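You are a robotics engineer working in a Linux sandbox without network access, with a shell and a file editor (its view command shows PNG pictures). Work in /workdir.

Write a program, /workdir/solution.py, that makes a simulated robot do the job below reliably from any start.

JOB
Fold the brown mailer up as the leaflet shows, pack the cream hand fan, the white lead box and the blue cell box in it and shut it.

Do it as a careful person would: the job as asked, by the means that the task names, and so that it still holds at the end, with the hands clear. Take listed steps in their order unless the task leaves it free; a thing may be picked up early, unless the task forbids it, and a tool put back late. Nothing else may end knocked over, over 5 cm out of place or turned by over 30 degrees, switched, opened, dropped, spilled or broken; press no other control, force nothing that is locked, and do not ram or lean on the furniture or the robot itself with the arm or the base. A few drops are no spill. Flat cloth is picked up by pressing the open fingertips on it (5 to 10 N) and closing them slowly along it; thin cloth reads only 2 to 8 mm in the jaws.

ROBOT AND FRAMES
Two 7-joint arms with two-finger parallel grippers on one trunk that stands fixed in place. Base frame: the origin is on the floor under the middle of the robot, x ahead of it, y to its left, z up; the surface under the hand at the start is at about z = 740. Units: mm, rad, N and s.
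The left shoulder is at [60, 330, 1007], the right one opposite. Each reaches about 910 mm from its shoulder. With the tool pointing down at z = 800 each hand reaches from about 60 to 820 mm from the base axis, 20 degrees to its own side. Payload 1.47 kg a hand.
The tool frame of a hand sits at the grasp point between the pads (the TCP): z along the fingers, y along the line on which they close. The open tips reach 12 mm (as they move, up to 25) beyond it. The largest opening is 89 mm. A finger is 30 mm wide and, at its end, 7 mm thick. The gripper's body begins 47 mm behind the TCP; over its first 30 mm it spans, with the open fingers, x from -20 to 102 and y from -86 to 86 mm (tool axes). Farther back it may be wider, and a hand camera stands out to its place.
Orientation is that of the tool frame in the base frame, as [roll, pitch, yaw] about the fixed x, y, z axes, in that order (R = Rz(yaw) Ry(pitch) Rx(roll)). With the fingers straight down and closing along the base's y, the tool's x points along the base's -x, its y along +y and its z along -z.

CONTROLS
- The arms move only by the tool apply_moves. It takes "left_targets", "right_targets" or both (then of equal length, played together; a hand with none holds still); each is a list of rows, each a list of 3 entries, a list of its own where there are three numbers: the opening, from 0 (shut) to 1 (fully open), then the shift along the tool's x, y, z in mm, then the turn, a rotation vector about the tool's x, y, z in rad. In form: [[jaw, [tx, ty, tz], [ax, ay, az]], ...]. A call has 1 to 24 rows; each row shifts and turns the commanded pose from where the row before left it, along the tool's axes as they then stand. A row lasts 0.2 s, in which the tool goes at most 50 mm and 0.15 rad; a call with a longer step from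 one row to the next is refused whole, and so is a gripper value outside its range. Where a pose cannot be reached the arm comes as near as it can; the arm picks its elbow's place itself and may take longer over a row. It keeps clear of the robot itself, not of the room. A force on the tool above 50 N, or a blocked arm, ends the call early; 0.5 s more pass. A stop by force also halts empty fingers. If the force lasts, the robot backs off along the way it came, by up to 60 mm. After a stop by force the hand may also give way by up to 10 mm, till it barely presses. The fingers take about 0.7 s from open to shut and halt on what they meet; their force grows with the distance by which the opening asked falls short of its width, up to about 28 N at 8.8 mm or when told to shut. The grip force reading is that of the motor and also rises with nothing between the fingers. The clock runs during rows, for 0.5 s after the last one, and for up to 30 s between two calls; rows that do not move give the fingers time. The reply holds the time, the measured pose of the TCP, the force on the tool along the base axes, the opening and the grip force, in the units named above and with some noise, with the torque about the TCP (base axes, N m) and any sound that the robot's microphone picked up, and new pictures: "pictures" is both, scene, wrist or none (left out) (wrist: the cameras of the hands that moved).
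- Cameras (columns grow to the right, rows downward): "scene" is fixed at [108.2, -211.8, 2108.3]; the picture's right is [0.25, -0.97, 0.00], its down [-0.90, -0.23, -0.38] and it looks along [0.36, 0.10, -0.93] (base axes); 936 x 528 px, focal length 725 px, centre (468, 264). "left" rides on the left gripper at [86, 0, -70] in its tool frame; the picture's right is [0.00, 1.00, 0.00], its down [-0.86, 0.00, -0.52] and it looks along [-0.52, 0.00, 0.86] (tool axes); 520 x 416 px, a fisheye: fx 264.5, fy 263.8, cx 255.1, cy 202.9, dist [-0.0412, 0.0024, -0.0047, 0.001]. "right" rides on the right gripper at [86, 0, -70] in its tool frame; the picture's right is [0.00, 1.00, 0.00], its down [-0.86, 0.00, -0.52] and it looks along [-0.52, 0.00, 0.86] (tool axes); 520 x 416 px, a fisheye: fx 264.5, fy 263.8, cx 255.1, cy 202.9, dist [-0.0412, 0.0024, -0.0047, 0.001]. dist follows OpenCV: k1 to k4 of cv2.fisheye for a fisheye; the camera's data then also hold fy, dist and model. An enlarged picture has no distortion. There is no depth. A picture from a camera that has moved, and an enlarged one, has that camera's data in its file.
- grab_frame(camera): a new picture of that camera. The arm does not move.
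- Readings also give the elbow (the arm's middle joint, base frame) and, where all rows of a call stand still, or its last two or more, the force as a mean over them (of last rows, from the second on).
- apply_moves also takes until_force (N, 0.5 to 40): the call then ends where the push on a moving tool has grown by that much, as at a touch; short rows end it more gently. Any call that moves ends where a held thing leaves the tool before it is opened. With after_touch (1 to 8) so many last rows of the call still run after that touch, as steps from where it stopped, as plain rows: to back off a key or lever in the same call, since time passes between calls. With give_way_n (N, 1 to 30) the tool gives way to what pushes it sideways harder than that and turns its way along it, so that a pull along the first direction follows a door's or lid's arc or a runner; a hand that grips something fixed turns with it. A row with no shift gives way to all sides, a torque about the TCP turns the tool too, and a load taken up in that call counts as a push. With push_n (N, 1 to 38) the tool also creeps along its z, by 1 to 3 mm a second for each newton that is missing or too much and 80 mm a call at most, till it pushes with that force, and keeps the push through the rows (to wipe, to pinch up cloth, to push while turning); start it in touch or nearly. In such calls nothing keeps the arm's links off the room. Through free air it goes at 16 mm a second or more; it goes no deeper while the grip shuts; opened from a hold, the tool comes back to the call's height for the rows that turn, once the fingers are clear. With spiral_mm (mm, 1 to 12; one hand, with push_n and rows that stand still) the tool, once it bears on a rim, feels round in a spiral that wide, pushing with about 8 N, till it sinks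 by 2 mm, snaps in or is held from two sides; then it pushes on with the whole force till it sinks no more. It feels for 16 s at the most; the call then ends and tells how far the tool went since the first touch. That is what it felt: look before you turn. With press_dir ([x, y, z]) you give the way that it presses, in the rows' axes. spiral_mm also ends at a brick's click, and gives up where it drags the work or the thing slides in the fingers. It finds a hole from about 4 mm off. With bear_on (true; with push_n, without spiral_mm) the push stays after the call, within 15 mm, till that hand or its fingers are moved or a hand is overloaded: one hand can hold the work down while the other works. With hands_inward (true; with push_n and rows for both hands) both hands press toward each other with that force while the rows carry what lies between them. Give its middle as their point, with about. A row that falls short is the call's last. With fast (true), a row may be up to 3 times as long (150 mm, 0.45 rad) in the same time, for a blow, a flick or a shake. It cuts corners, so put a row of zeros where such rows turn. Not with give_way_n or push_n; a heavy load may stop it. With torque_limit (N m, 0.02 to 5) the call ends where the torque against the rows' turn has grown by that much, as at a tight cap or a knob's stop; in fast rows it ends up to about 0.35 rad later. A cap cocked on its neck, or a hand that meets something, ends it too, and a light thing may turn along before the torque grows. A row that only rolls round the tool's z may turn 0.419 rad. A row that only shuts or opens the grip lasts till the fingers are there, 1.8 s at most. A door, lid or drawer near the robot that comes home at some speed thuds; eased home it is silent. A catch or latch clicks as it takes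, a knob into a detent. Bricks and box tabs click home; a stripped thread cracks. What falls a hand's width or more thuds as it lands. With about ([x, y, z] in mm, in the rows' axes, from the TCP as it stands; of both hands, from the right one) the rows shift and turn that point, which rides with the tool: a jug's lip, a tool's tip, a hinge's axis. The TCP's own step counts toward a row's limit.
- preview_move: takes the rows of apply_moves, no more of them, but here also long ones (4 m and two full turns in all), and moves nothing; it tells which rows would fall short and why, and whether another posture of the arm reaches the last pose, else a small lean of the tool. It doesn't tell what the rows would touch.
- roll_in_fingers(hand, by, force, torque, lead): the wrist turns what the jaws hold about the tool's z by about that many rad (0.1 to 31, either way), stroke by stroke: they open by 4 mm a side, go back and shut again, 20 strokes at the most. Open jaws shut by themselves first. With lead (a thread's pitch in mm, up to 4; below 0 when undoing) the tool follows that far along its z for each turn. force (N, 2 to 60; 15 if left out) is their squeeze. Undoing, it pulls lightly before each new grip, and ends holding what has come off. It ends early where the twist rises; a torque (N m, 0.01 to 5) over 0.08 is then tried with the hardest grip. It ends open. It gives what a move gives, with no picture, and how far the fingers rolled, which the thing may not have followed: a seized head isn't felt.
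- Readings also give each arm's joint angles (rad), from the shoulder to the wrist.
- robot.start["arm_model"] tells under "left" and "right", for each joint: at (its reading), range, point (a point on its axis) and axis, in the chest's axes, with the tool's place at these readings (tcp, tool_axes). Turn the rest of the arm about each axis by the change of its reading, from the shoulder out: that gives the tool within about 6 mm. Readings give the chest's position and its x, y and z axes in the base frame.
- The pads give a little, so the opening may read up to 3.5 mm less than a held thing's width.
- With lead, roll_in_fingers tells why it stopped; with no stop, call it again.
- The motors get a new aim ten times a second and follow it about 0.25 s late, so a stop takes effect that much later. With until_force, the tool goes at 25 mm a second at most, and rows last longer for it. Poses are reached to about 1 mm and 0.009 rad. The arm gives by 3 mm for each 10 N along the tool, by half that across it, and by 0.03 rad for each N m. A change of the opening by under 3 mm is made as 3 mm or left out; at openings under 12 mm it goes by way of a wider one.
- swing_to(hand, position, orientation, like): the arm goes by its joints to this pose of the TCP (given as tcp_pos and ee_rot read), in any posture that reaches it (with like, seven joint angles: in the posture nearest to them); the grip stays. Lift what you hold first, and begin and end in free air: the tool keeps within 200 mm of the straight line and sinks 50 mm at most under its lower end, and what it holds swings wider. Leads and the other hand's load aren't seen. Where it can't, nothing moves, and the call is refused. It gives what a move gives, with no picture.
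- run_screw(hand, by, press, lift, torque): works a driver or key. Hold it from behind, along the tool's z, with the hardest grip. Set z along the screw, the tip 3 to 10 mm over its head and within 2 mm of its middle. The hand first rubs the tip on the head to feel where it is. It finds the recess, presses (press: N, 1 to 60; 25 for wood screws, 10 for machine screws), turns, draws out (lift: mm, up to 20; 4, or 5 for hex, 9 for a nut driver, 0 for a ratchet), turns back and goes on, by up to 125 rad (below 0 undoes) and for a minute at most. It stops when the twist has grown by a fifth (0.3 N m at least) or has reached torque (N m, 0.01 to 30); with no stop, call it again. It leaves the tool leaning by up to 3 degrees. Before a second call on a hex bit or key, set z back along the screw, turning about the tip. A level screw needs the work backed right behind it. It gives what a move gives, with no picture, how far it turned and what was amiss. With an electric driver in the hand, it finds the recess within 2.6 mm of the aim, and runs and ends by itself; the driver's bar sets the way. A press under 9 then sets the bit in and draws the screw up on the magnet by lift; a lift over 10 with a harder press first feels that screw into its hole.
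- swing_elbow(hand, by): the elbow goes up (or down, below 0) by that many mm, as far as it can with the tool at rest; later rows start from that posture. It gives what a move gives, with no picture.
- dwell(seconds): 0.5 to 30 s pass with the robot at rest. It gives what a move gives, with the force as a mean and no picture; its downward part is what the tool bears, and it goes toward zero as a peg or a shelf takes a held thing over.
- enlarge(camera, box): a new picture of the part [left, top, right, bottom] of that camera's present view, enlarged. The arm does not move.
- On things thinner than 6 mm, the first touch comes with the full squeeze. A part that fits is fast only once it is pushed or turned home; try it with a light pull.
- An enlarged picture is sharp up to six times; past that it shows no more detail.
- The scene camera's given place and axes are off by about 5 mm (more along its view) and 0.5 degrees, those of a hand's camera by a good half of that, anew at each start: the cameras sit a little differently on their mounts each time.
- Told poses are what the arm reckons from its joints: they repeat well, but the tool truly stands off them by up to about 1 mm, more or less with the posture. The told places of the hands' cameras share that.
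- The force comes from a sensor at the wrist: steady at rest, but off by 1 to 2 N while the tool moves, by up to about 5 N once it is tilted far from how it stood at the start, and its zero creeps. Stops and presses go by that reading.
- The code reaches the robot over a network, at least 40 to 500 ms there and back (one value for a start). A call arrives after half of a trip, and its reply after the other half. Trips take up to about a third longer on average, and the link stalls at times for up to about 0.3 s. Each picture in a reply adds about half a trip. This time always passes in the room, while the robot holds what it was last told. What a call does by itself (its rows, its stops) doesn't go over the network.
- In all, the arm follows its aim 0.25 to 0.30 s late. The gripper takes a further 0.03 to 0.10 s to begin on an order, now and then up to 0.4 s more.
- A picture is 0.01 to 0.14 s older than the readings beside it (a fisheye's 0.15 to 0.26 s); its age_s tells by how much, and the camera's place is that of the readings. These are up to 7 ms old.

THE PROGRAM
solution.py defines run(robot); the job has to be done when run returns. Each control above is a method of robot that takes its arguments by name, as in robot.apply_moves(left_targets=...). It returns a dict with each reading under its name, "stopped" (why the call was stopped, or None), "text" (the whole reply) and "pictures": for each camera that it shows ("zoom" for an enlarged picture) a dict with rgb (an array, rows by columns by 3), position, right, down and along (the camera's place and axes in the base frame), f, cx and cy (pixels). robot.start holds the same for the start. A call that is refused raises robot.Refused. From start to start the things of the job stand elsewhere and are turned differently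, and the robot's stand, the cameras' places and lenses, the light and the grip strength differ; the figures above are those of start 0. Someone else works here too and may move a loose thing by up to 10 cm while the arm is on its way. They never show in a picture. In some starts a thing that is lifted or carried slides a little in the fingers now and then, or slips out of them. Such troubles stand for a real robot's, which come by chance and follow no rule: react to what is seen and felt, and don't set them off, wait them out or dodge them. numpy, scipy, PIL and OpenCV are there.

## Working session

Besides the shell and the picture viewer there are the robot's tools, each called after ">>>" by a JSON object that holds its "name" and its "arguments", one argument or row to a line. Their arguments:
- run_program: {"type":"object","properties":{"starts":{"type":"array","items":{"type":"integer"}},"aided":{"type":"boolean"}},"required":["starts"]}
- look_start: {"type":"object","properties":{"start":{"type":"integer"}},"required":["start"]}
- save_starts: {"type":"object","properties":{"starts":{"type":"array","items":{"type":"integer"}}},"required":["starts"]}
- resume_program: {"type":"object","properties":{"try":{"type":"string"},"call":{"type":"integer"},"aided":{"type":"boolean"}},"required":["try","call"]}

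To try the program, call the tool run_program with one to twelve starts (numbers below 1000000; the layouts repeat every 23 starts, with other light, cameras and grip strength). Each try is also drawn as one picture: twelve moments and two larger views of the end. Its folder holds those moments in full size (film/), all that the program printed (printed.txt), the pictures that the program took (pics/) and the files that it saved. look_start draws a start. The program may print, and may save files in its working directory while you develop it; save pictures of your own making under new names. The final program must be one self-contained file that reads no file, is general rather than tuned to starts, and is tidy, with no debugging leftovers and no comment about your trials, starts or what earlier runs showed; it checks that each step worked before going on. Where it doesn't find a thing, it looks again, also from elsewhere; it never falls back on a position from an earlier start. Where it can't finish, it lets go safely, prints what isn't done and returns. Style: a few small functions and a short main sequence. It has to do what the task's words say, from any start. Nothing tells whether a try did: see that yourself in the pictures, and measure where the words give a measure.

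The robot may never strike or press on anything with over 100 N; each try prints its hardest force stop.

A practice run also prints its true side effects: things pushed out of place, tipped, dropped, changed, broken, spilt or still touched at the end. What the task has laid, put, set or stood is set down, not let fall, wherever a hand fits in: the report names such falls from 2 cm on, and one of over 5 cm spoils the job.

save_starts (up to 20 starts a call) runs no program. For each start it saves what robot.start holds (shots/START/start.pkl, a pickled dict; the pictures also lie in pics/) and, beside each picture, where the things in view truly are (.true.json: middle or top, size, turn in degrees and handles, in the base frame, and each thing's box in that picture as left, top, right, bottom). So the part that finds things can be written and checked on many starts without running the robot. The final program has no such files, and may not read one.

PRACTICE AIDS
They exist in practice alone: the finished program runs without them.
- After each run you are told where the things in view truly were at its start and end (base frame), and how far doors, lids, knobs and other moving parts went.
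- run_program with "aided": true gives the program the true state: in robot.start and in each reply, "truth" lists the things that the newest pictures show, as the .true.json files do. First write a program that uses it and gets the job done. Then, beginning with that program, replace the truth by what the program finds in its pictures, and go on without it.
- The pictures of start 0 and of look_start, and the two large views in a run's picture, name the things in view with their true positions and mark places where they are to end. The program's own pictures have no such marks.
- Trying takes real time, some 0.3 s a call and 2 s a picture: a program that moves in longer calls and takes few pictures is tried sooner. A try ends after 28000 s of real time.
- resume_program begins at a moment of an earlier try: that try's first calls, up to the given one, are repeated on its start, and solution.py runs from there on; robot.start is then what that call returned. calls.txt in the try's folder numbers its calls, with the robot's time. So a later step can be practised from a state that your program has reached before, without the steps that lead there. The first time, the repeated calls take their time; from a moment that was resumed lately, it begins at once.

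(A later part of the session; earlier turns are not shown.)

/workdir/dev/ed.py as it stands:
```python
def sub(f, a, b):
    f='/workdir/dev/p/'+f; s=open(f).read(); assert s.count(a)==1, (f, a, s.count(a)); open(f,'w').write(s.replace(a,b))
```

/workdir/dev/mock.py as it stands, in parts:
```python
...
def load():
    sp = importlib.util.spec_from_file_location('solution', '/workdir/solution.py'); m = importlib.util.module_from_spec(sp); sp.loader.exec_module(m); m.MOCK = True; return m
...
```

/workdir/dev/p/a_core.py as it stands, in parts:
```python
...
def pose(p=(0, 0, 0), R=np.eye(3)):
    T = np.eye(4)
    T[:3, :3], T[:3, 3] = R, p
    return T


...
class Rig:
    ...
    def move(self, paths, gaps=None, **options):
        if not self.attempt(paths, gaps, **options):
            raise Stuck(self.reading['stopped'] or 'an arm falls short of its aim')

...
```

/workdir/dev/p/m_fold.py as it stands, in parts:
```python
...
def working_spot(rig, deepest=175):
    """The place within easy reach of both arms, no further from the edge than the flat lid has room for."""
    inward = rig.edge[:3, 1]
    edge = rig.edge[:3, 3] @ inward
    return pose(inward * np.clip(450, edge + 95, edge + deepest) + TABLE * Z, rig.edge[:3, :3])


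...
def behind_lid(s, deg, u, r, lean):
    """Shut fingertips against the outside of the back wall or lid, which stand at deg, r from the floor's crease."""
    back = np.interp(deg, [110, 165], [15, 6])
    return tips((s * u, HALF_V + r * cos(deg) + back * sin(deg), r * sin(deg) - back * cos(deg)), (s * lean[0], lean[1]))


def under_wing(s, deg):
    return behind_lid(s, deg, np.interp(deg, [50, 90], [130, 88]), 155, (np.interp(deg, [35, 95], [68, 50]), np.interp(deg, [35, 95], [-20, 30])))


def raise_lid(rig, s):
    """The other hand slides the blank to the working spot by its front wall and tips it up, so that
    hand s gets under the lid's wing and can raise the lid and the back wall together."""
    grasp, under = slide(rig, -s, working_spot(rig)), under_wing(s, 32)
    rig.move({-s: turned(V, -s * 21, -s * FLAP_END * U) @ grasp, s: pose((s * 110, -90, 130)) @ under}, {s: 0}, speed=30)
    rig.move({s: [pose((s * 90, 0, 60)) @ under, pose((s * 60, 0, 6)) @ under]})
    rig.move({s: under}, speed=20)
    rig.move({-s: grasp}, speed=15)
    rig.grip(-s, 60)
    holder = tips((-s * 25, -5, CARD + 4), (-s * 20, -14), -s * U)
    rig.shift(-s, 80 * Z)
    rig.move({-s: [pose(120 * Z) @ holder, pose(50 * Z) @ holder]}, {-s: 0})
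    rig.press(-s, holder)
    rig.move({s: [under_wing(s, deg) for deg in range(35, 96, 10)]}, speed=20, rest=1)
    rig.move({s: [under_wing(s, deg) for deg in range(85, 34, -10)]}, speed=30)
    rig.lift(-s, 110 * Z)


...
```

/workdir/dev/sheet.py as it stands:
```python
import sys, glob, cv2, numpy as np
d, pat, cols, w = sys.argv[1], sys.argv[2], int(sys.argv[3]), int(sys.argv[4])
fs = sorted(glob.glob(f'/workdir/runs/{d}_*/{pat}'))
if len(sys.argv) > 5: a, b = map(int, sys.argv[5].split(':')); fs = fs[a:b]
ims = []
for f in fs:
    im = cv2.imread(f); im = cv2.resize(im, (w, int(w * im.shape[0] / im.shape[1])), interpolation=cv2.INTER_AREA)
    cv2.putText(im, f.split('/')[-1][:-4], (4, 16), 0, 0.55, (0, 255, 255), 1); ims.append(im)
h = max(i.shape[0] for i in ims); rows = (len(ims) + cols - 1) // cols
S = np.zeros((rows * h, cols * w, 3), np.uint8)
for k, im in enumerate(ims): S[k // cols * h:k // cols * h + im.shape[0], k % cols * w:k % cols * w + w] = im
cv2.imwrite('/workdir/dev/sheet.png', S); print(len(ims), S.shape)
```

>>> {"name": "resume_program", "arguments": {
  "try": "071_start30",
  "call": 85,
  "aided": true
}}

```text
start 30: the program ran to its end; ended at 237 s after 39 calls; force stops 0; side effects: none; picture: runs/072_start30/film.png
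truly, at the start (base frame, mm): brown mailer middle [495.0, 70.0, 741.0], turned -87.0 degrees; cream hand fan middle [539.0, 416.0, 761.0], turned -115.0 degrees; brown mailer inside top [499.0, 70.0, 743.0], turned -87.0 degrees; white lead box middle [433.0, -248.0, 750.0], turned 146.0 degrees; blue cell box middle [538.0, -222.0, 751.0], turned -4.0 degrees; brown mailer left front ear middle [377.0, 213.0, 741.0], turned to -0.0 degrees (shut 90.0, open 0.0); brown mailer left outer wall middle [486.0, 222.0, 741.0], turned to 0.0 degrees (shut 90.0, open 0.0); brown mailer left wall top middle [484.0, 260.0, 741.0], turned to 0.0 degrees (shut 90.0, open 0.0); brown mailer left inner wall middle [482.0, 296.0, 741.0], turned to 0.0 degrees (shut 90.0, open 0.0); brown mailer front wall middle [385.0, 64.0, 741.0], turned to 0.0 degrees (shut 90.0, open 0.0); brown mailer right inner wall middle [508.0, -156.0, 741.0], turned to 0.0 degrees (shut 90.0, open 0.0); brown mailer right front ear middle [395.0, -86.0, 741.0], turned to -0.0 degrees (shut 90.0, open 0.0); brown mailer right wall top middle [506.0, -119.0, 741.0], turned to 0.0 degrees (shut 90.0, open 0.0); brown mailer right outer wall middle [504.0, -82.0, 741.0], turned to 0.0 degrees (shut 90.0, open 0.0); brown mailer left back ear middle [595.0, 226.0, 741.0], turned to 0.0 degrees (shut 90.0, open 0.0); brown mailer back wall middle [606.0, 77.0, 741.0], turned to -0.0 degrees (shut 90.0, open 0.0)
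truly, at the end (base frame, mm): brown mailer middle [452.0, 6.0, 741.0], turned -89.0 degrees; cream hand fan middle [539.0, 416.0, 761.0], turned -115.0 degrees; brown mailer inside top [456.0, 7.0, 743.0], turned -89.0 degrees; white lead box middle [433.0, -419.0, 750.0], turned 146.0 degrees; blue cell box middle [608.0, -320.0, 751.0], turned -4.0 degrees; brown mailer left lid wing middle [504.0, 140.0, 885.0], turned to 1.2 degrees (shut 90.0, open 0.0); brown mailer left inner wall middle [449.0, 233.0, 743.0], turned to 1.1 degrees (shut 90.0, open 0.0); brown mailer left wall top middle [449.0, 196.0, 742.0], turned to 1.3 degrees (shut 90.0, open 0.0); brown mailer right lid wing middle [506.0, -125.0, 885.0], turned to 7.4 degrees (shut 90.0, open 0.0); brown mailer left outer wall middle [450.0, 159.0, 741.0], turned to -0.0 degrees (shut 90.0, open 0.0); brown mailer right back ear middle [548.0, -134.0, 777.0], turned to -39.2 degrees (shut 90.0, open 0.0); brown mailer left front ear middle [359.0, 155.0, 771.0], turned to -2.7 degrees (shut 90.0, open 0.0); brown mailer left back ear middle [544.0, 150.0, 777.0], turned to -39.2 degrees (shut 90.0, open 0.0); brown mailer right inner wall middle [456.0, -220.0, 742.0], turned to 0.0 degrees (shut 90.0, open 0.0); brown mailer right wall top middle [455.0, -183.0, 742.0], turned to 0.0 degrees (shut 90.0, open 0.0); brown mailer right outer wall middle [454.0, -146.0, 741.0], turned to -0.0 degrees (shut 90.0, open 0.0)
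truly, parts that move: brown mailer left front ear turns from 90 (shut) to 0 (open) degrees: -0 at the start, -17.8 to 0.1 on the way, -2.7 at the end; brown mailer left outer wall turns from 90 (shut) to 0 (open) degrees: 0 at the start, -0.1 to 3.4 on the way, -0 at the end; brown mailer left wall top turns from 90 (shut) to 0 (open) degrees: 0 at the start, 0 to 3.3 on the way, 1.3 at the end; brown mailer left inner wall turns from 90 (shut) to 0 (open) degrees: 0 at the start, 0 to 2.8 on the way, 1.1 at the end; brown mailer front wall turns from 90 (shut) to 0 (open) degrees: 0 at the start, 0 to 143.4 on the way, 66.4 at the end; brown mailer right inner wall turns from 90 (shut) to 0 (open) degrees: 0 at the start, 0 to 0 on the way, 0 at the end; brown mailer right front ear turns from 90 (shut) to 0 (open) degrees: -0 at the start, -17.8 to -0 on the way, -4.2 at the end; brown mailer right wall top turns from 90 (shut) to 0 (open) degrees: 0 at the start, 0 to 0 on the way, 0 at the end
['== raise the back wall'] 172s real
```

```bash
cd /workdir; dev/cut 072_start30 "== raise the back" "== turn the right" 60 150 | tail -42; python3 dev/sheet.py 072 "pics/*zoom.png" 4 450 0:12
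```

```text
83 t169 raise_lid:778 l[-88 -77 111] F[0 0 0] g3 r[240 127 199] F[0 1 0] g0
84 t171 raise_lid:779 r[190 216  75] F[0 0 0] g0
85 t173 raise_lid:780 r[130 216  69] F[0 1 0] g0
   snap d=[-15.9  -1.5  -0.6] t21 fw=83 lfe=-4 liw=3 low=3 lwt=3 rfe=-4
86 t189 raise_lid:781 l[-58 -75  43] F[-2  0  5] g3
   snap d=[-2.  -0.4  1.4] t17 fw=106 lfe=-4 rlw=6
87 t191 raise_lid:782 l[-58 -75  47] F[0 0 0] g60
   snap d=[-1.9 -2.4 -0.6] t12 fw=76 lfe=-4 rlw=4
88 t193 raise_lid:784 l[-60 -78 126] F[0 0 0] g60
   snap d=[-3.9 -2.4 -0.6] t12 fw=73 lfe=-3 rlw=4
89 t194 raise_lid:785 l[-24  -5  57] F[0 0 0] g0
   snap d=[-4.9 -2.4 -0.6] t12 fw=73 lfe=-3 rlw=3
90 t196 raise_lid:786 l[-24  -2  17] F[0 2 8] g0
   snap d=[-5.   2.6  1.4] t7 bw=13 fw=73 lfe=-3 l=6 rlw=20
91 t198 raise_lid:786 l[-24  -1  10] F[-1  2 10] g0
   snap d=[-6.   2.6  1.4] t2 bw=20 fw=73 lfe=-3 l=7 rlw=24
92 t199 raise_lid:786 l[-24  -1   8] F[-3 -1 15] g0
   snap d=[-6.   3.6  1.4] t0 bw=24 fw=73 lfe=-3 l=7 rlw=24
93 t203 raise_lid:787 r[ 88  77 156] F[0 2 0] g0
   snap d=[-6.   3.6  1.4] t0 bw=94 fw=73 lfe=-3 l=8 rlw=11
94 t205 raise_lid:788 r[130 212  77] F[0 0 0] g0
   snap d=[-6.   3.6  1.4] t0 bw=37 fw=73 lfe=-3 rlw=11
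95 t206 raise_lid:789 l[-24  -3 109] F[1 0 0] g0
   snap d=[-6.   3.6  1.4] t0 bw=36 fw=73 lfe=-3 rfe=-4 rlw=11
96 t209 fold_back_wall:796 l[-167  -10   30] F[0 1 0] g0
   snap d=[-7.   2.6  1.4] t0 bw=36 fw=73 lfe=-3 rlw=11
97 t210 fold_back_wall:797 l[-166  -10   14] F[0 0 0] g0
   snap d=[-7.   2.6  1.4] t0 bw=36 fw=73 lfe=-3 rlw=11
98 t212 fold_back_wall:797 l[-166  -10    9] F[-2 -5 18] g0
   snap d=[-7.   2.6  1.4] t0 bw=36 fw=73 lfe=-3 rlw=11
99 t214 fold_back_wall:797 l[-166  -10    9] F[-1 -5 20] g0
   snap d=[-7.   2.6  1.4] t0 bw=36 fw=73 lfe=-3 rlw=11
100 t219 fold_back_wall:800 r[-40  77  57] F[1 3 2] g0
   snap d=[-7.   2.6  1.4] t0 bw=106 fw=73 lfe=-3 rlw=11
101 t224 fold_back_wall:801 r[-39  39  37] F[ 7  9 29] g0
   snap d=[-7.   1.6  1.4] t0 bw=148 fw=73 lbe=-23 lfe=-3 rbe=-23 rlw=11
102 t232 fold_back_wall:802 l[-166  -10    8] F[-1 -3 20] g0 r[-39  32  24] F[ 3  8 11] g0
   snap d=[-7.   1.6  1.4] t0 bw=161 fw=66 lbe=-75 lfe=-3 rbe=-75 rlw=7
103 t236 fold_back_wall:803 r[230 117 103] F[0 0 0] g0
   snap d=[-7.   1.6  1.4] t0 bw=98 lbe=-39 lfe=-3 rbe=-39 rlw=7
104 t237 fold_back_wall:804 l[-197  -10  111] F[0 0 0] g0
   snap d=[-7.   1.6  1.4] t0 lbe=-39 lfe=-3 rbe=-39 rlw=7
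12 (759, 1800, 3)
```

View /workdir/dev/sheet.png

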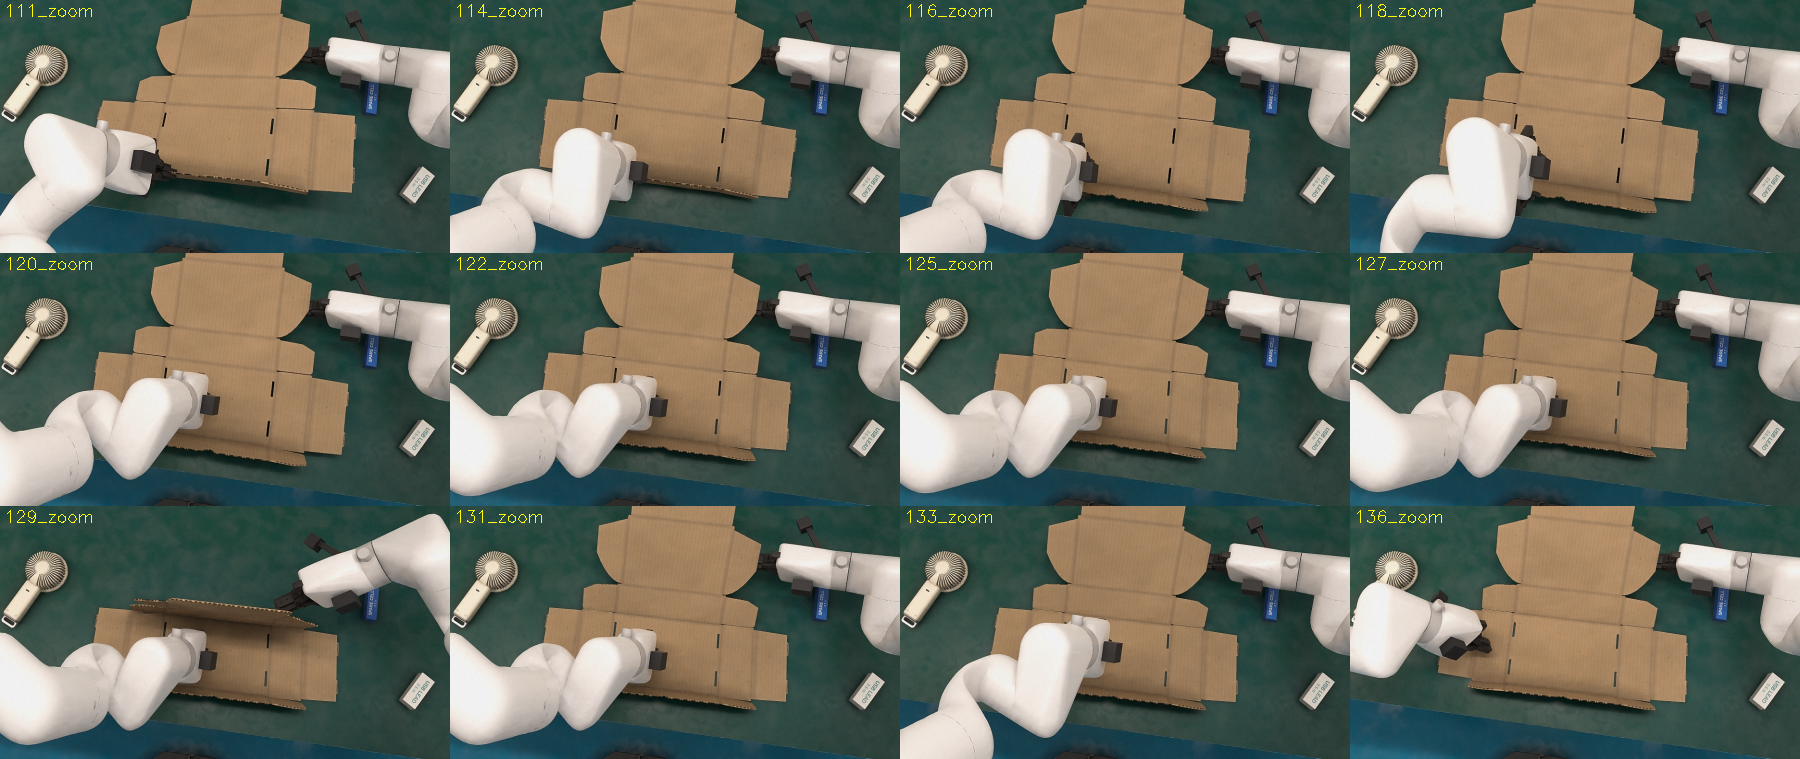

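```bash
cd /workdir; python3 - <<'EOF'
import sys; sys.path.insert(0,'dev')
from ed import sub
sub('m_fold.py', "np.interp(deg, [50, 90], [130, 88])", "np.interp(deg, [35, 90], [110, 88])")
sub('m_fold.py', "pose((s * 110, -90, 130)) @ under}", "pose((s * 130, -90, 130)) @ under}")
sub('m_fold.py', "[pose((s * 90, 0, 60)) @ under, pose((s * 60, 0, 6)) @ under]", "[pose((s * 110, 0, 60)) @ under, pose((s * 80, 0, 6)) @ under]")
EOF
dev/rp 071_start30 84
```

```text
REPLAY = ('071_start30', 84)
```

>>> {"name": "resume_program", "arguments": {
  "try": "071_start30",
  "call": 84,
  "aided": true
}}

```text
start 30: the program ran to its end; ended at 238 s after 41 calls; force stops 0; side effects: none; picture: runs/073_start30/film.png
truly, at the start (base frame, mm): brown mailer middle [495.0, 70.0, 741.0], turned -87.0 degrees; cream hand fan middle [539.0, 416.0, 761.0], turned -115.0 degrees; brown mailer inside top [499.0, 70.0, 743.0], turned -87.0 degrees; white lead box middle [433.0, -248.0, 750.0], turned 146.0 degrees; blue cell box middle [538.0, -222.0, 751.0], turned -4.0 degrees; brown mailer left front ear middle [377.0, 213.0, 741.0], turned to -0.0 degrees (shut 90.0, open 0.0); brown mailer left outer wall middle [486.0, 222.0, 741.0], turned to 0.0 degrees (shut 90.0, open 0.0); brown mailer left wall top middle [484.0, 260.0, 741.0], turned to 0.0 degrees (shut 90.0, open 0.0); brown mailer left inner wall middle [482.0, 296.0, 741.0], turned to 0.0 degrees (shut 90.0, open 0.0); brown mailer front wall middle [385.0, 64.0, 741.0], turned to 0.0 degrees (shut 90.0, open 0.0); brown mailer right inner wall middle [508.0, -156.0, 741.0], turned to 0.0 degrees (shut 90.0, open 0.0); brown mailer right front ear middle [395.0, -86.0, 741.0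], turned to -0.0 degrees (shut 90.0, open 0.0); brown mailer right wall top middle [506.0, -119.0, 741.0], turned to 0.0 degrees (shut 90.0, open 0.0); brown mailer right outer wall middle [504.0, -82.0, 741.0], turned to 0.0 degrees (shut 90.0, open 0.0); brown mailer left back ear middle [595.0, 226.0, 741.0], turned to 0.0 degrees (shut 90.0, open 0.0); brown mailer back wall middle [606.0, 77.0, 741.0], turned to -0.0 degrees (shut 90.0, open 0.0)
truly, at the end (base frame, mm): brown mailer middle [455.0, 12.0, 741.0], turned -87.0 degrees; cream hand fan middle [539.0, 416.0, 761.0], turned -115.0 degrees; brown mailer inside top [459.0, 12.0, 743.0], turned -87.0 degrees; white lead box middle [433.0, -419.0, 750.0], turned 146.0 degrees; blue cell box middle [608.0, -320.0, 751.0], turned -4.0 degrees; brown mailer left lid wing middle [499.0, 147.0, 885.0], turned to 1.2 degrees (shut 90.0, open 0.0); brown mailer left wall top middle [445.0, 201.0, 742.0], turned to 1.2 degrees (shut 90.0, open 0.0); brown mailer left inner wall middle [442.0, 238.0, 743.0], turned to 1.0 degrees (shut 90.0, open 0.0); brown mailer left outer wall middle [447.0, 164.0, 741.0], turned to -0.0 degrees (shut 90.0, open 0.0); brown mailer right lid wing middle [511.0, -118.0, 884.0], turned to 8.1 degrees (shut 90.0, open 0.0); brown mailer left front ear middle [355.0, 156.0, 771.0], turned to -2.5 degrees (shut 90.0, open 0.0); brown mailer left back ear middle [541.0, 158.0, 777.0], turned to -40.5 degrees (shut 90.0, open 0.0); brown mailer right back ear middle [557.0, -124.0, 777.0], turned to -40.5 degrees (shut 90.0, open 0.0); brown mailer right inner wall middle [468.0, -215.0, 742.0], turned to 0.0 degrees (shut 90.0, open 0.0); brown mailer right wall top middle [466.0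, -178.0, 742.0], turned to 0.0 degrees (shut 90.0, open 0.0); brown mailer right outer wall middle [464.0, -141.0, 742.0], turned to 0.1 degrees (shut 90.0, open 0.0)
truly, parts that move: brown mailer left front ear turns from 90 (shut) to 0 (open) degrees: -0 at the start, -17.8 to 0.1 on the way, -2.5 at the end; brown mailer left outer wall turns from 90 (shut) to 0 (open) degrees: 0 at the start, -0.1 to 3.4 on the way, -0 at the end; brown mailer left wall top turns from 90 (shut) to 0 (open) degrees: 0 at the start, 0 to 3.3 on the way, 1.2 at the end; brown mailer left inner wall turns from 90 (shut) to 0 (open) degrees: 0 at the start, 0 to 2.8 on the way, 1 at the end; brown mailer front wall turns from 90 (shut) to 0 (open) degrees: 0 at the start, 0 to 143.4 on the way, 65.2 at the end; brown mailer right inner wall turns from 90 (shut) to 0 (open) degrees: 0 at the start, 0 to 0 on the way, 0 at the end; brown mailer right front ear turns from 90 (shut) to 0 (open) degrees: -0 at the start, -17.8 to -0 on the way, -4.2 at the end; brown mailer right wall top turns from 90 (shut) to 0 (open) degrees: 0 at the start, -0.1 to 0 on the way, 0 at the end
['== raise the back wall'] 174s real
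```

```bash
cd /workdir; dev/cut 073_start30 "== raise the back" "== turn the right" 60 150 | tail -40; python3 dev/sheet.py 073 "pics/*zoom.png" 4 450 0:12
```

```text
85 t188 raise_lid:780 r[111 216  68] F[ 0  0 -1] g0
   snap d=[-15.9  -1.5  -0.6] t21 fw=83 lfe=-4 liw=3 low=3 lwt=3 rfe=-4
86 t190 raise_lid:781 l[-60 -74  43] F[-4  0  5] g4
   snap d=[-7.   3.6  3.4] t18 fw=107 lfe=-4 rlw=6
87 t192 raise_lid:782 l[-61 -74  47] F[0 0 0] g60 !! left hand out of reach, approached as far as the arm can: row 1 (row 1: the arm can't take that p
   snap d=[-8.   4.6  2.4] t12 fw=74 lfe=-4 low=3 rlw=4
88 t193 raise_lid:784 l[-60 -78 125] F[0 0 0] g60
   snap d=[-9.   5.6  2.4] t13 fw=73 lfe=-4 rlw=3
89 t195 raise_lid:785 l[-28  -2  59] F[0 0 0] g0
   snap d=[-9.   4.6  3.4] t13 fw=73 lfe=-4 rfe=-4 rlw=3
90 t197 raise_lid:786 l[-27   1  17] F[-1  2 10] g0
   snap d=[-10.   10.6   4.4] t8 bw=13 fw=73 l=4 rfe=-4 rlw=25
91 t199 raise_lid:786 l[-27   1  14] F[-1  2 12] g0
   snap d=[-10.   11.6   4.4] t5 bw=19 fw=73 l=6 rfe=-4 rlw=26
92 t200 raise_lid:786 l[-28   2  10] F[ 0  2 11] g0
   snap d=[-10.   11.6   5.4] t2 bw=25 fw=73 l=6 rfe=-4 rlw=26
93 t204 raise_lid:787 r[ 89  77 155] F[0 1 0] g0
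   snap d=[-11.1  12.6   5.4] t0 bw=100 fw=73 l=6 rlw=13
94 t206 raise_lid:788 r[110 212  78] F[0 1 0] g0
   snap d=[-11.1  12.6   5.4] t0 bw=42 fw=73 rfe=-4 rlw=12
95 t208 raise_lid:789 l[-28  -1 111] F[0 1 0] g0
   snap d=[-12.   11.6   5.4] t0 bw=41 fw=73 rlw=12
96 t210 fold_back_wall:796 l[-166  -10   30] F[0 1 0] g0
   snap d=[-13.   10.5   5.4] t0 bw=40 fw=73 rlw=12
97 t211 fold_back_wall:797 l[-166  -10   14] F[0 1 0] g0
   snap d=[-13.   10.5   5.4] t0 bw=40 fw=73 rlw=12
98 t213 fold_back_wall:797 l[-166  -10    9] F[-3 -5 18] g0
   snap d=[-13.   10.5   5.4] t0 bw=41 fw=73 rlw=12
99 t215 fold_back_wall:797 l[-166  -10    9] F[-1 -5 20] g0
   snap d=[-13.   10.5   5.4] t0 bw=41 fw=73 rlw=12
100 t220 fold_back_wall:800 r[-39  76  56] F[0 2 2] g0
   snap d=[-13.   10.5   5.4] t0 bw=113 fw=73 rlw=12
101 t225 fold_back_wall:801 r[-37  40  38] F[ 7  9 30] g0
   snap d=[-13.    8.5   4.4] t0 bw=149 fw=72 lbe=-26 rbe=-26 rlw=12
102 t233 fold_back_wall:802 l[-166  -10    9] F[ 0 -3 19] g0 r[-41  33  25] F[-3 10 11] g0
   snap d=[-13.    7.5   4.4] t0 bw=161 fw=65 lbe=-76 rbe=-76 rlw=8
103 t237 fold_back_wall:803 r[230 117 103] F[0 0 0] g0
   snap d=[-12.    4.6   3.4] t0 bw=99 lbe=-40 rbe=-40 rlw=8
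104 t238 fold_back_wall:804 l[-197  -10  110] F[0 0 0] g0
   snap d=[-13.    4.5   3.4] t0 lbe=-40 rbe=-40 rlw=8
12 (759, 1800, 3)
```

```bash
cd /workdir; cat dev/jn.py; python3 dev/jn.py 073_start30 "raise_lid|slide|pinch_front" | head -20 | cut -c1-200; grep -E "^87 " runs/073_start30/log.txt | cut -c1-400;  python3 dev/jn.py 071_start29 "raise_lid|slide" | head -8 | cut -c1-200
```

```text
import pickle,zlib,sys,glob,re,numpy as np
np.set_printoptions(precision=1,suppress=True,linewidth=200,floatmode='fixed',sign=' ')
d=glob.glob(f'/workdir/runs/{sys.argv[1]}')[0]; L=pickle.load(open(d+'/tape.pkl','rb')); pat=sys.argv[2]; last=None
for l in open(d+'/log.txt'):
    m=re.match(r'(\d+) t\d+ (\S+)',l)
    if m and re.search(pat,m[2]):
        r=pickle.loads(zlib.decompress(L[int(m[1])][1]))
        if 'left_elbow' in r: print(m[1],m[2][:22].ljust(22),*(f"{np.array(r[h+'_joint angles'])} {np.int32(r[h+'_elbow'])}" for h in ('left','right')))
79 pinch_front_wall:737   [-0.2 -0.2  1.1  2.5  0.7  0.5  1.9] [   48   279  1300] [-0.2 -0.8 -0.0  2.6  0.5  1.0 -0.4] [-113 -299 1247]
80 pinch_front_wall:738   [-0.2  0.2  1.0  2.5  0.2  0.2  2.2] [  152   301  1288] [-0.2 -0.8 -0.0  2.6  0.5  1.0 -0.4] [-114 -298 1247]
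81 pinch_front_wall:739   [-0.2  0.2  1.0  2.5  0.2  0.2  2.2] [  151   302  1289] [-0.2 -0.8 -0.0  2.6  0.5  1.0 -0.4] [-114 -298 1247]
82 slide:748              [-0.5  0.1  1.2  2.6  0.5  0.4  1.7] [  122   311  1297] [-0.1 -0.9  0.2  2.6  0.5  0.9 -0.1] [-130 -292 1233]
83 raise_lid:778          [-0.6 -0.3  0.9  2.6  1.3  0.9  1.0] [   28   261  1294] [-0.1  0.3 -0.2  2.0  1.2  1.5 -0.8] [ 203 -355 1267]
84 raise_lid:779          [-0.6 -0.3  0.9  2.6  1.3  0.9  1.0] [   28   261  1294] [-0.1  0.8 -0.1  1.6  1.4  1.4 -0.9] [ 304 -351 1175]
85 raise_lid:780          [-0.6 -0.3  0.9  2.6  1.3  0.9  1.0] [   28   261  1295] [ 0.0  0.8 -0.1  1.7  1.5  1.2 -0.9] [ 304 -324 1178]
86 raise_lid:781          [-0.6  0.1  1.3  2.6  0.5  0.3  1.8] [  124   315  1297] [ 0.0  0.8 -0.1  1.7  1.5  1.2 -0.9] [ 304 -324 1178]
87 raise_lid:782          [-0.6  0.1  1.3  2.6  0.5  0.3  1.8] [  121   313  1298] [ 0.0  0.8 -0.1  1.7  1.5  1.2 -0.9] [ 303 -323 1178]
88 raise_lid:784          [-0.5 -0.4  1.1  2.5  0.9  0.8  1.6] [    1   248  1287] [ 0.0  0.8 -0.1  1.7  1.5  1.2 -0.9] [ 302 -324 1177]
89 raise_lid:785          [-1.5 -0.3  2.2  2.4  1.2  0.3  1.2] [   93   217  1281] [ 0.0  0.8 -0.1  1.7  1.5  1.2 -0.9] [ 302 -323 1178]
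90 raise_lid:786          [-1.6 -0.4  2.4  2.4  1.5  0.3  1.0] [  106   179  1259] [ 0.0  0.8 -0.1  1.7  1.5  1.2 -0.9] [ 303 -322 1177]
91 raise_lid:786          [-1.6 -0.4  2.4  2.4  1.6  0.3  1.0] [  107   176  1257] [ 0.0  0.8 -0.1  1.7  1.5  1.2 -0.9] [ 303 -322 1177]
92 raise_lid:786          [-1.6 -0.4  2.4  2.3  1.6  0.3  0.9] [  108   172  1255] [ 0.0  0.8 -0.1  1.7  1.5  1.2 -0.9] [ 303 -322 1177]
93 raise_lid:787          [-1.6 -0.5  2.4  2.3  1.6  0.3  0.9] [  108   169  1254] [ 0.2  0.5 -0.1  1.8  0.9  1.5 -0.5] [ 236 -302 1244]
94 raise_lid:788          [-1.6 -0.5  2.4  2.3  1.6  0.3  0.9] [  108   169  1254] [ 0.0  0.8 -0.1  1.7  1.5  1.2 -0.9] [ 298 -324 1184]
95 raise_lid:789          [-1.2 -0.0  1.9  2.5  0.4  0.2  1.8] [  101   297  1300] [ 0.0  0.8 -0.1  1.7  1.5  1.2 -0.9] [ 299 -323 1185]
87 t192 raise_lid:782 l[-61 -74  47] F[0 0 0] g60 !! left hand out of reach, approached as far as the arm can: row 1 (row 1: the arm can't take that pose from this posture; short by 0.0 mm and 0.052 rad)
58 slide:748              [-0.4  0.2  0.9  2.5  0.3  0.4  1.8] [  160   324  1286] [-0.2 -0.7  0.2  2.5  0.6  0.9 -0.2] [ -81 -288 1265]
59 raise_lid:778          [-0.8 -0.2  1.1  2.5  1.2  0.9  1.0] [   80   280  1300] [-0.2  0.5 -0.1  1.8  1.2  1.5 -0.8] [ 234 -371 1245]
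60 raise_lid:779          [-0.8 -0.2  1.2  2.5  1.2  0.9  1.0] [   80   281  1300] [-0.1  0.9 -0.0  1.4  1.3  1.3 -0.8] [ 322 -368 1140]
61 raise_lid:780          [-0.8 -0.2  1.1  2.5  1.2  0.9  1.0] [   80   281  1300] [-0.1  0.9  0.0  1.4  1.3  1.2 -0.8] [ 323 -346 1142]
62 raise_lid:781          [-0.4  0.2  1.0  2.5  0.3  0.4  1.9] [  163   329  1286] [-0.1  0.9  0.0  1.4  1.3  1.2 -0.8] [ 323 -346 1142]
63 raise_lid:782          [-0.4  0.2  1.0  2.5  0.2  0.4  1.9] [  165   328  1285] [-0.1  0.9  0.0  1.4  1.3  1.2 -0.8] [ 323 -346 1142]
64 raise_lid:784          [-0.5 -0.1  1.1  2.4  0.6  0.7  1.7] [   75   286  1301] [-0.1  0.9  0.0  1.4  1.3  1.2 -0.8] [ 323 -346 1142]
65 raise_lid:785          [-0.2  0.3  0.7  2.4 -0.2  0.1  2.2] [  195   319  1272] [-0.1  0.9  0.0  1.4  1.3  1.2 -0.8] [ 323 -346 1142]
```

```bash
cd /workdir; python3 - <<'EOF'
import pickle,zlib,numpy as np
np.set_printoptions(precision=2,suppress=True,linewidth=200)
L=pickle.load(open('runs/073_start30/tape.pkl','rb')); s=pickle.loads(zlib.decompress(L[0][1]))
m=s['arm_model']['left']
print(type(m), m.keys() if isinstance(m,dict) else len(m))
for j in m['joints']: print(j)
for i in (82,86,87):
    r=pickle.loads(zlib.decompress(L[i][1])); print(i, r['left_joint angles'], r['left_tcp_pos'], r['left_ee_rot'])
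EOF
cat dev/study2.py | head -70; wc -l dev/mock.py; grep -c "out of reach" runs/07[01]_*/log.txt runs/06[5-9]_*/log.txt | tr '\n' ' '
```

```text
<class 'dict'> dict_keys(['at', 'range', 'point', 'axis', 'slides', 'tcp', 'tool_axes'])
import pickle, numpy as np, sys
poses = pickle.load(open('/workdir/dev/poses.pkl', 'rb'))
S = {'left': np.array([60, 330, 267.]), 'right': np.array([60, -330, 267.])}
def dist(h, Ts, x, y, yaw):
    c, s = np.cos(np.radians(yaw)), np.sin(np.radians(yaw)); R = np.array([[c, -s, 0], [s, c, 0], [0, 0, 1]])
    sh = R.T @ (S[h] - [x, y, 0]); z = Ts[:, :3, 2]; d = Ts[:, :3, 3] - 247 * z - sh
    ax = (d * z).sum(1); rad = np.sqrt(np.maximum((d * d).sum(1) - ax ** 2, 0))
    return np.hypot(ax, rad - 76)
P = {k: np.array(v) for k, v in poses.items()}
stages = sorted({k[0] for k in P})
def report(x, y, yaw, only=None):
    out = []
    for st in only or stages:
        r = ''
        for h in S:
            v = [(dist(h, T, x, y, yaw), k[1]) for k, T in P.items() if k[0] == st and k[2] == h]
            if v: hi = max((d.max(), n) for d, n in v); lo = min(d.min() for d, n in v); r += f' {h[0]} {lo:.0f}-{hi[0]:.0f}' + (f'({hi[1]})' if hi[0] > 630 else '')
        out.append(st + r)
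    return out
if __name__ == '__main__':
    print(*report(*map(float, sys.argv[1:4])), sep='\n')
67 dev/mock.py
runs/070_start42/log.txt:0 runs/071_start24/log.txt:0 runs/071_start25/log.txt:0 runs/071_start27/log.txt:0 runs/071_start29/log.txt:0 runs/071_start30/log.txt:0 runs/071_start31/log.txt:0 runs/071_start38/log.txt:0 runs/065_start42/log.txt:0 runs/066_start42/log.txt:0 runs/067_start42/log.txt:0 runs/068_start42/log.txt:0 runs/069_start42/log.txt:0 Traceback (most recent call last):
  File "<stdin>", line 6, in <module>
KeyError: 'joints'
```

```bash
cd /workdir; python3 - <<'EOF'
import pickle,zlib,numpy as np
np.set_printoptions(precision=2,suppress=True,linewidth=200)
L=pickle.load(open('runs/073_start30/tape.pkl','rb')); s=pickle.loads(zlib.decompress(L[0][1]))
m=s['arm_model']['left']
print(m['range'])
for i in (82,86,87):
    r=pickle.loads(zlib.decompress(L[i][1])); print(i, r['left_joint angles'], r['left_tcp_pos'], r['left_ee_rot'])
L=pickle.load(open('runs/071_start30/tape.pkl','rb'))
for i in (82,86,87,89,92):
    r=pickle.loads(zlib.decompress(L[i][1])); print(i, r['left_joint angles'], r['left_tcp_pos'], r['left_ee_rot'])
EOF
grep -h -A14 "slide:" runs/071_start*/log.txt | grep -E "raise_lid:78[15]" | cut -c1-80; for d in runs/071_*; do echo $d $(grep -A40 "== raise the back" $d/log.txt | grep LOOK | head -2 | cut -c1-60); done
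```

```text
[[-3.05433, 3.05433], [-2.02458, 2.05949], [-3.05433, 3.05433], [-0.05236, 3.15905], [-3.05433, 3.05433], [-1.65806, 3.10669], [-3.05433, 3.05433]]
82 [-0.546, 0.082, 1.19, 2.604, 0.527, 0.354, 1.717] [374.1, 66.1, 806.3] [3.135, 0.319, 1.562]
86 [-0.635, 0.093, 1.278, 2.615, 0.503, 0.328, 1.766] [376.3, 67.1, 806.8] [3.128, 0.321, 1.597]
87 [-0.641, 0.082, 1.29, 2.62, 0.539, 0.318, 1.758] [376.5, 67.1, 807.3] [3.124, 0.326, 1.614]
82 [-0.546, 0.082, 1.19, 2.604, 0.527, 0.354, 1.717] [374.1, 66.1, 806.3] [3.135, 0.319, 1.562]
86 [-0.641, 0.098, 1.285, 2.613, 0.489, 0.33, 1.759] [375.3, 65.6, 806.8] [3.126, 0.323, 1.574]
87 [-0.646, 0.091, 1.293, 2.616, 0.51, 0.328, 1.747] [374.8, 66.0, 806.9] [3.123, 0.323, 1.578]
89 [-1.464, -0.288, 2.183, 2.416, 1.206, 0.335, 1.187] [439.8, 31.4, 819.6] [2.876, 0.335, 1.47]
92 [-1.592, -0.476, 2.32, 2.344, 1.56, 0.384, 0.909] [443.7, 31.5, 769.8] [2.869, 0.333, 1.471]
82 t171 raise_lid:781 l[-61 -74  44] F[-1  0  2] g3
85 t176 raise_lid:785 l[-24  -6  58] F[0 0 0] g0
64 t134 raise_lid:781 l[-59 -78  43] F[-3 -1  4] g3
67 t139 raise_lid:785 l[-24  -6  57] F[0 0 0] g0
94 t190 raise_lid:781 l[-58 -76  43] F[-2  0  2] g3
97 t194 raise_lid:785 l[-24  -5  57] F[0 0 1] g0
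62 t140 raise_lid:781 l[-61 -75  42] F[-2  0  0] g3
65 t145 raise_lid:785 l[-24  -4  57] F[-1  0  0] g0
86 t174 raise_lid:781 l[-58 -75  43] F[-2  0  5] g3
89 t179 raise_lid:785 l[-24  -5  57] F[0 0 0] g0
117 t247 raise_lid:781 r[ 62 -75  42] F[ 0  0 -1] g3
120 t250 raise_lid:785 r[25 -5 57] F[ 0  0 -1] g0
66 t136 raise_lid:781 l[-58 -76  42] F[-1  1  0] g3
69 t140 raise_lid:785 l[-24  -5  57] F[0 0 0] g0
65 t136 raise_lid:781 l[-59 -76  43] F[-1  0  2] g3
68 t140 raise_lid:785 l[-24  -5  57] F[-1  0 -1] g0
runs/071_start24 LOOK [371.8 -2.4 -90.2] moved [ 1.9 -2.5 -0.2] miss 0.010 s LOOK [374.7 2.3 -89. ] moved [-4.7 2.9 1.2] miss 0.024 s
runs/071_start25 LOOK [451.8 1. -89.7] moved [-0.5 1.8 0.2] miss 0.009 s LOOK [451.4 6. -87.9] moved [-5. -0.4 1.9] miss 0.022 s
runs/071_start27 LOOK [450.9 3.3 -89.4] moved [-1.2 0.9 0.4] miss 0.008 s LOOK [451.4 8.6 -88.1] moved [-5.3 0.5 1.3] miss 0.023 s
runs/071_start29 LOOK [494.6 -0.2 -89.9] moved [ 0.6 -0.5 0. ] miss 0.006 s LOOK [495.7 7.9 -88.2] moved [-8. 1.1 1.7] miss 0.020 s
runs/071_start30 LOOK [450.4 -1. -90.4] moved [-0.2 0.4 -0.3] miss 0.006 s LOOK [456.9 8.6 -86.7] moved [-9.6 6.5 3.8] miss 0.045 s
runs/071_start31 LOOK [449.6 0.8 -90.1] moved [-0.7 -0.4 -0.1] miss 0.007 s LOOK [453.1 5.8 -88.1] moved [-5. 3.5 2. ] miss 0.021 s
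runs/071_start38 LOOK [449.9 2.6 -89.8] moved [-0.7 -0.1 -0. ] miss 0.008 s LOOK [452.9 8.9 -88.4] moved [-6.3 3. 1.4] miss 0.017 s
```

```bash
cd /workdir; python3 - <<'EOF'
import sys; sys.path.insert(0,'dev')
from ed import sub
sub('m_fold.py', """def under_wing(s, deg):
    return behind_lid(s, deg, np.interp(deg, [35, 90], [110, 88]), 155, (np.interp(deg, [35, 95], [68, 50]), np.interp(deg, [35, 95], [-20, 30])))""",
"""def under_wing(s, deg):
    lean = np.interp(deg, [35, 95], [75, 50]), np.interp(deg, [35, 95], [-20, 30])
    return behind_lid(s, deg, np.interp(deg, [34, 45, 90], [122, 102, 88]), 155, lean)""")
sub('m_fold.py', "working_spot(rig)), under_wing(s, 32)", "working_spot(rig)), under_wing(s, 34)")
sub('m_fold.py', "pose((s * 130, -90, 130)) @ under}", "pose((s * 120, -90, 130)) @ under}")
sub('m_fold.py', "[pose((s * 110, 0, 60)) @ under, pose((s * 80, 0, 6)) @ under]", "[pose((s * 100, 0, 60)) @ under, pose((s * 70, 0, 6)) @ under]")
sub('m_fold.py', """    rig.move({s: [under_wing(s, deg) for deg in range(35, 96, 10)]}, speed=20, rest=1)
    rig.move({s: [under_wing(s, deg) for deg in range(85, 34, -10)]}, speed=30)""",
"""    rig.move({s: [under_wing(s, deg) for deg in range(45, 96, 10)]}, speed=20, rest=1)
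    rig.move({s: [under_wing(s, deg) for deg in range(80, 39, -10)]}, speed=30)""")
EOF
dev/rp 071_start30 82
```

```text
REPLAY = ('071_start30', 82)
```

>>> {"name": "resume_program", "arguments": {
  "try": "071_start30",
  "call": 82,
  "aided": true
}}

```text
start 30: the program ran to its end; ended at 295 s after 91 calls; force stops 1, the hardest at 50 N; side effects: none; picture: runs/074_start30/film.png
truly, at the start (base frame, mm): brown mailer middle [495.0, 70.0, 741.0], turned -87.0 degrees; cream hand fan middle [539.0, 416.0, 761.0], turned -115.0 degrees; brown mailer inside top [499.0, 70.0, 743.0], turned -87.0 degrees; white lead box middle [433.0, -248.0, 750.0], turned 146.0 degrees; blue cell box middle [538.0, -222.0, 751.0], turned -4.0 degrees; brown mailer left front ear middle [377.0, 213.0, 741.0], turned to -0.0 degrees (shut 90.0, open 0.0); brown mailer left outer wall middle [486.0, 222.0, 741.0], turned to 0.0 degrees (shut 90.0, open 0.0); brown mailer left wall top middle [484.0, 260.0, 741.0], turned to 0.0 degrees (shut 90.0, open 0.0); brown mailer left inner wall middle [482.0, 296.0, 741.0], turned to 0.0 degrees (shut 90.0, open 0.0); brown mailer front wall middle [385.0, 64.0, 741.0], turned to 0.0 degrees (shut 90.0, open 0.0); brown mailer right inner wall middle [508.0, -156.0, 741.0], turned to 0.0 degrees (shut 90.0, open 0.0); brown mailer right front ear middle [395.0, -86.0, 741.0], turned to -0.0 degrees (shut 90.0, open 0.0); brown mailer right wall top middle [506.0, -119.0, 741.0], turned to 0.0 degrees (shut 90.0, open 0.0); brown mailer right outer wall middle [504.0, -82.0, 741.0], turned to 0.0 degrees (shut 90.0, open 0.0); brown mailer left back ear middle [595.0, 226.0, 741.0], turned to 0.0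 degrees (shut 90.0, open 0.0); brown mailer back wall middle [606.0, 77.0, 741.0], turned to -0.0 degrees (shut 90.0, open 0.0)
truly, at the end (base frame, mm): brown mailer middle [449.0, -16.0, 741.0], turned -97.0 degrees; cream hand fan middle [539.0, 416.0, 761.0], turned -115.0 degrees; brown mailer inside top [453.0, -16.0, 743.0], turned -97.0 degrees; white lead box middle [433.0, -419.0, 750.0], turned 146.0 degrees; blue cell box middle [608.0, -320.0, 751.0], turned -4.0 degrees; brown mailer right lid wing middle [481.0, -154.0, 884.0], turned to 5.3 degrees (shut 90.0, open 0.0); brown mailer right wall top middle [425.0, -204.0, 742.0], turned to 1.3 degrees (shut 90.0, open 0.0); brown mailer right inner wall middle [420.0, -241.0, 743.0], turned to 0.7 degrees (shut 90.0, open 0.0); brown mailer right outer wall middle [429.0, -167.0, 741.0], turned to -0.0 degrees (shut 90.0, open 0.0); brown mailer right back ear middle [524.0, -168.0, 778.0], turned to -41.1 degrees (shut 90.0, open 0.0); brown mailer left lid wing middle [516.0, 109.0, 885.0], turned to 1.3 degrees (shut 90.0, open 0.0); brown mailer right front ear middle [338.0, -152.0, 770.0], turned to -5.0 degrees (shut 90.0, open 0.0); brown mailer left back ear middle [560.0, 112.0, 778.0], turned to -41.1 degrees (shut 90.0, open 0.0); brown mailer left inner wall middle [478.0, 209.0, 743.0], turned to 0.5 degrees (shut 90.0, open 0.0); brown mailer left wall top middle [473.0, 173.0, 742.0], turned to 0.5 degrees (shut 90.0, open 0.0); brown mailer left outer wall middle [468.0, 135.0, 742.0], turned to 0.2 degrees (shut 90.0, open 0.0)
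truly, parts that move: brown mailer left front ear turns from 90 (shut) to 0 (open) degrees: -0 at the start, -17.8 to 0.1 on the way, -2.8 at the end; brown mailer left outer wall turns from 90 (shut) to 0 (open) degrees: 0 at the start, -0.1 to 3.4 on the way, 0.2 at the end; brown mailer left wall top turns from 90 (shut) to 0 (open) degrees: 0 at the start, 0 to 3.9 on the way, 0.5 at the end; brown mailer left inner wall turns from 90 (shut) to 0 (open) degrees: 0 at the start, 0 to 3.5 on the way, 0.5 at the end; brown mailer front wall turns from 90 (shut) to 0 (open) degrees: 0 at the start, 0 to 143.4 on the way, 65.7 at the end; brown mailer right inner wall turns from 90 (shut) to 0 (open) degrees: 0 at the start, 0 to 5.5 on the way, 0.7 at the end; brown mailer right front ear turns from 90 (shut) to 0 (open) degrees: -0 at the start, -17.8 to -0 on the way, -5 at the end; brown mailer right wall top turns from 90 (shut) to 0 (open) degrees: 0 at the start, 0 to 6.1 on the way, 1.3 at the end
Trouble in trying to raise the back wall: stopped in row 9 (left hand): the force on the tool passed its limit at 50 N (the readings are from after the stop); the commanded pose is now the measured one
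['== raise the back wall'] 246s real
```

```bash
cd /workdir; dev/cut 074_start30 "== raise the back" "== turn the right" 60 150 | tail -44; python3 dev/sheet.py 074 "pics/*zoom.png" 3 600 2:14
```

```text
88 t193 raise_lid:785 l[-60 -78 125] F[0 0 0] g60
   snap d=[-4.9 -2.4 -0.6] t13 fw=73 lfe=-3 rlw=4
89 t195 raise_lid:786 l[-25  -5  58] F[0 0 0] g0
   snap d=[-4.9 -2.4 -0.6] t13 fw=73 lfe=-3 rlw=3
90 t196 raise_lid:787 l[-23  -2  16] F[ 0  2 10] g0
   snap d=[-5.   1.6  1.4] t7 bw=15 fw=73 l=7 rlw=17
91 t198 raise_lid:787 l[-24  -2  10] F[0 3 9] g0
   snap d=[-5.   1.6  1.4] t2 bw=24 fw=73 l=8 rlw=17
92 t200 raise_lid:787 l[-24  -1   8] F[-2 -3 17] g0
   snap d=[-5.   1.6  1.4] t0 bw=28 fw=73 l=8 rlw=16
93 t203 raise_lid:788 r[ 89  78 155] F[1 2 0] g0
   snap d=[-11.    2.6   5.4] t0 bw=96 fw=72 lfe=-3 l=7 rlw=6
94 t205 raise_lid:789 r[111 205  88] F[1 1 0] g0
   snap d=[-10.    2.6   5.4] t0 bw=44 fw=72 lfe=-3 rfe=-4 rlw=6
95 t207 raise_lid:790 l[-23  -3 111] F[0 0 0] g0
   snap d=[-11.    1.6   5.4] t0 bw=44 fw=72 lfe=-3 rlw=6
96 t209 fold_back_wall:797 l[-167  -10   30] F[0 0 0] g0
   snap d=[-12.   -0.4   4.4] t0 fw=72 lfe=-3 rlw=6
97 t210 fold_back_wall:798 l[-166   -9   14] F[0 0 0] g0
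   snap d=[-12.   -0.4   4.4] t0 fw=72 lfe=-3 rlw=6
98 t212 fold_back_wall:798 l[-167  -10    9] F[-1 -6 19] g0
   snap d=[-12.   -0.4   4.4] t0 bw=43 fw=72 lfe=-3 rlw=6
99 t214 fold_back_wall:798 l[-167  -10    9] F[ 0 -4 20] g0
   snap d=[-12.   -0.4   4.4] t0 bw=43 fw=72 lfe=-3 rlw=6
100 t216 fold_back_wall:801 r[ 96 128 145] F[ 1  1 -1] g0 !! stopped in row 9 (left hand): the force on the tool passed its limit at 50 N (the reading
   snap d=[-12.9  -5.5   2.4] t1 bw=74 lfe=-3 l=4 rlw=6
101 t218 let_go:194 r[153 137 183] F[0 1 0] g0
102 t219 let_go:194 l[-208  -10   65] F[1 0 0] g0
LOOK [437.   12.2 -90.6] moved [-13.  -13.4  -0.1] miss 0.015 seen 0.98 l=-1 f=71 b=34 lbe=-3 rbe=-3 | true d=[ 0.2 -0.  -0.4] t0 lfe=-3 rfe=-4
== raise the back wall
108 t232 pinch_front_wall:737 r[ 59 -91 109] F[0 0 0] g70
109 t234 pinch_front_wall:738 r[ 60 -76  48] F[0 0 0] g70
110 t236 pinch_front_wall:739 r[ 58 -76  42] F[0 0 0] g3
111 t237 slide:748 l[-244  -45  309] F[0 0 0] g89 r[ 58 -77  42] F[0 0 0] g3
LOOK [443.3   1.1 -91. ] moved [-2.3 -6.7 -0.9] miss 0.027 seen 0.81 f=176 b=31 l=1 | true d=[3.  6.7 1. ] t0 bw=32 fw=90 lfe=-3 rfe=-4
112 t241 raise_lid:779 l[-242  123  202] F[0 0 0] g0 r[ 90 -69 110] F[0 0 0] g3
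   snap d=[16.  5.  1.] t23 bw=32 fw=78 rfe=-6 riw=5 row=6 rwt=6
113 t243 raise_lid:780 l[-193  213   77] F[0 0 0] g0
   snap d=[16.  5.  1.] t24 bw=32 fw=78 lfe=-3 rfe=-6 riw=6 row=6 rwt=6
114 t245 raise_lid:781 l[-122  213   72] F[0 0 0] g0
   snap d=[16.  5.  1.] t24 bw=32 fw=78 rfe=-6 riw=6 row=6 rwt=6
115 t247 raise_lid:782 r[ 62 -68  42] F[2 0 0] g3
   snap d=[6.  7.8 0. ] t0 bw=39 fw=90 rfe=-5
116 t248 raise_lid:783 r[ 62 -69  46] F[0 0 0] g60
12 (1352, 1800, 3)
```

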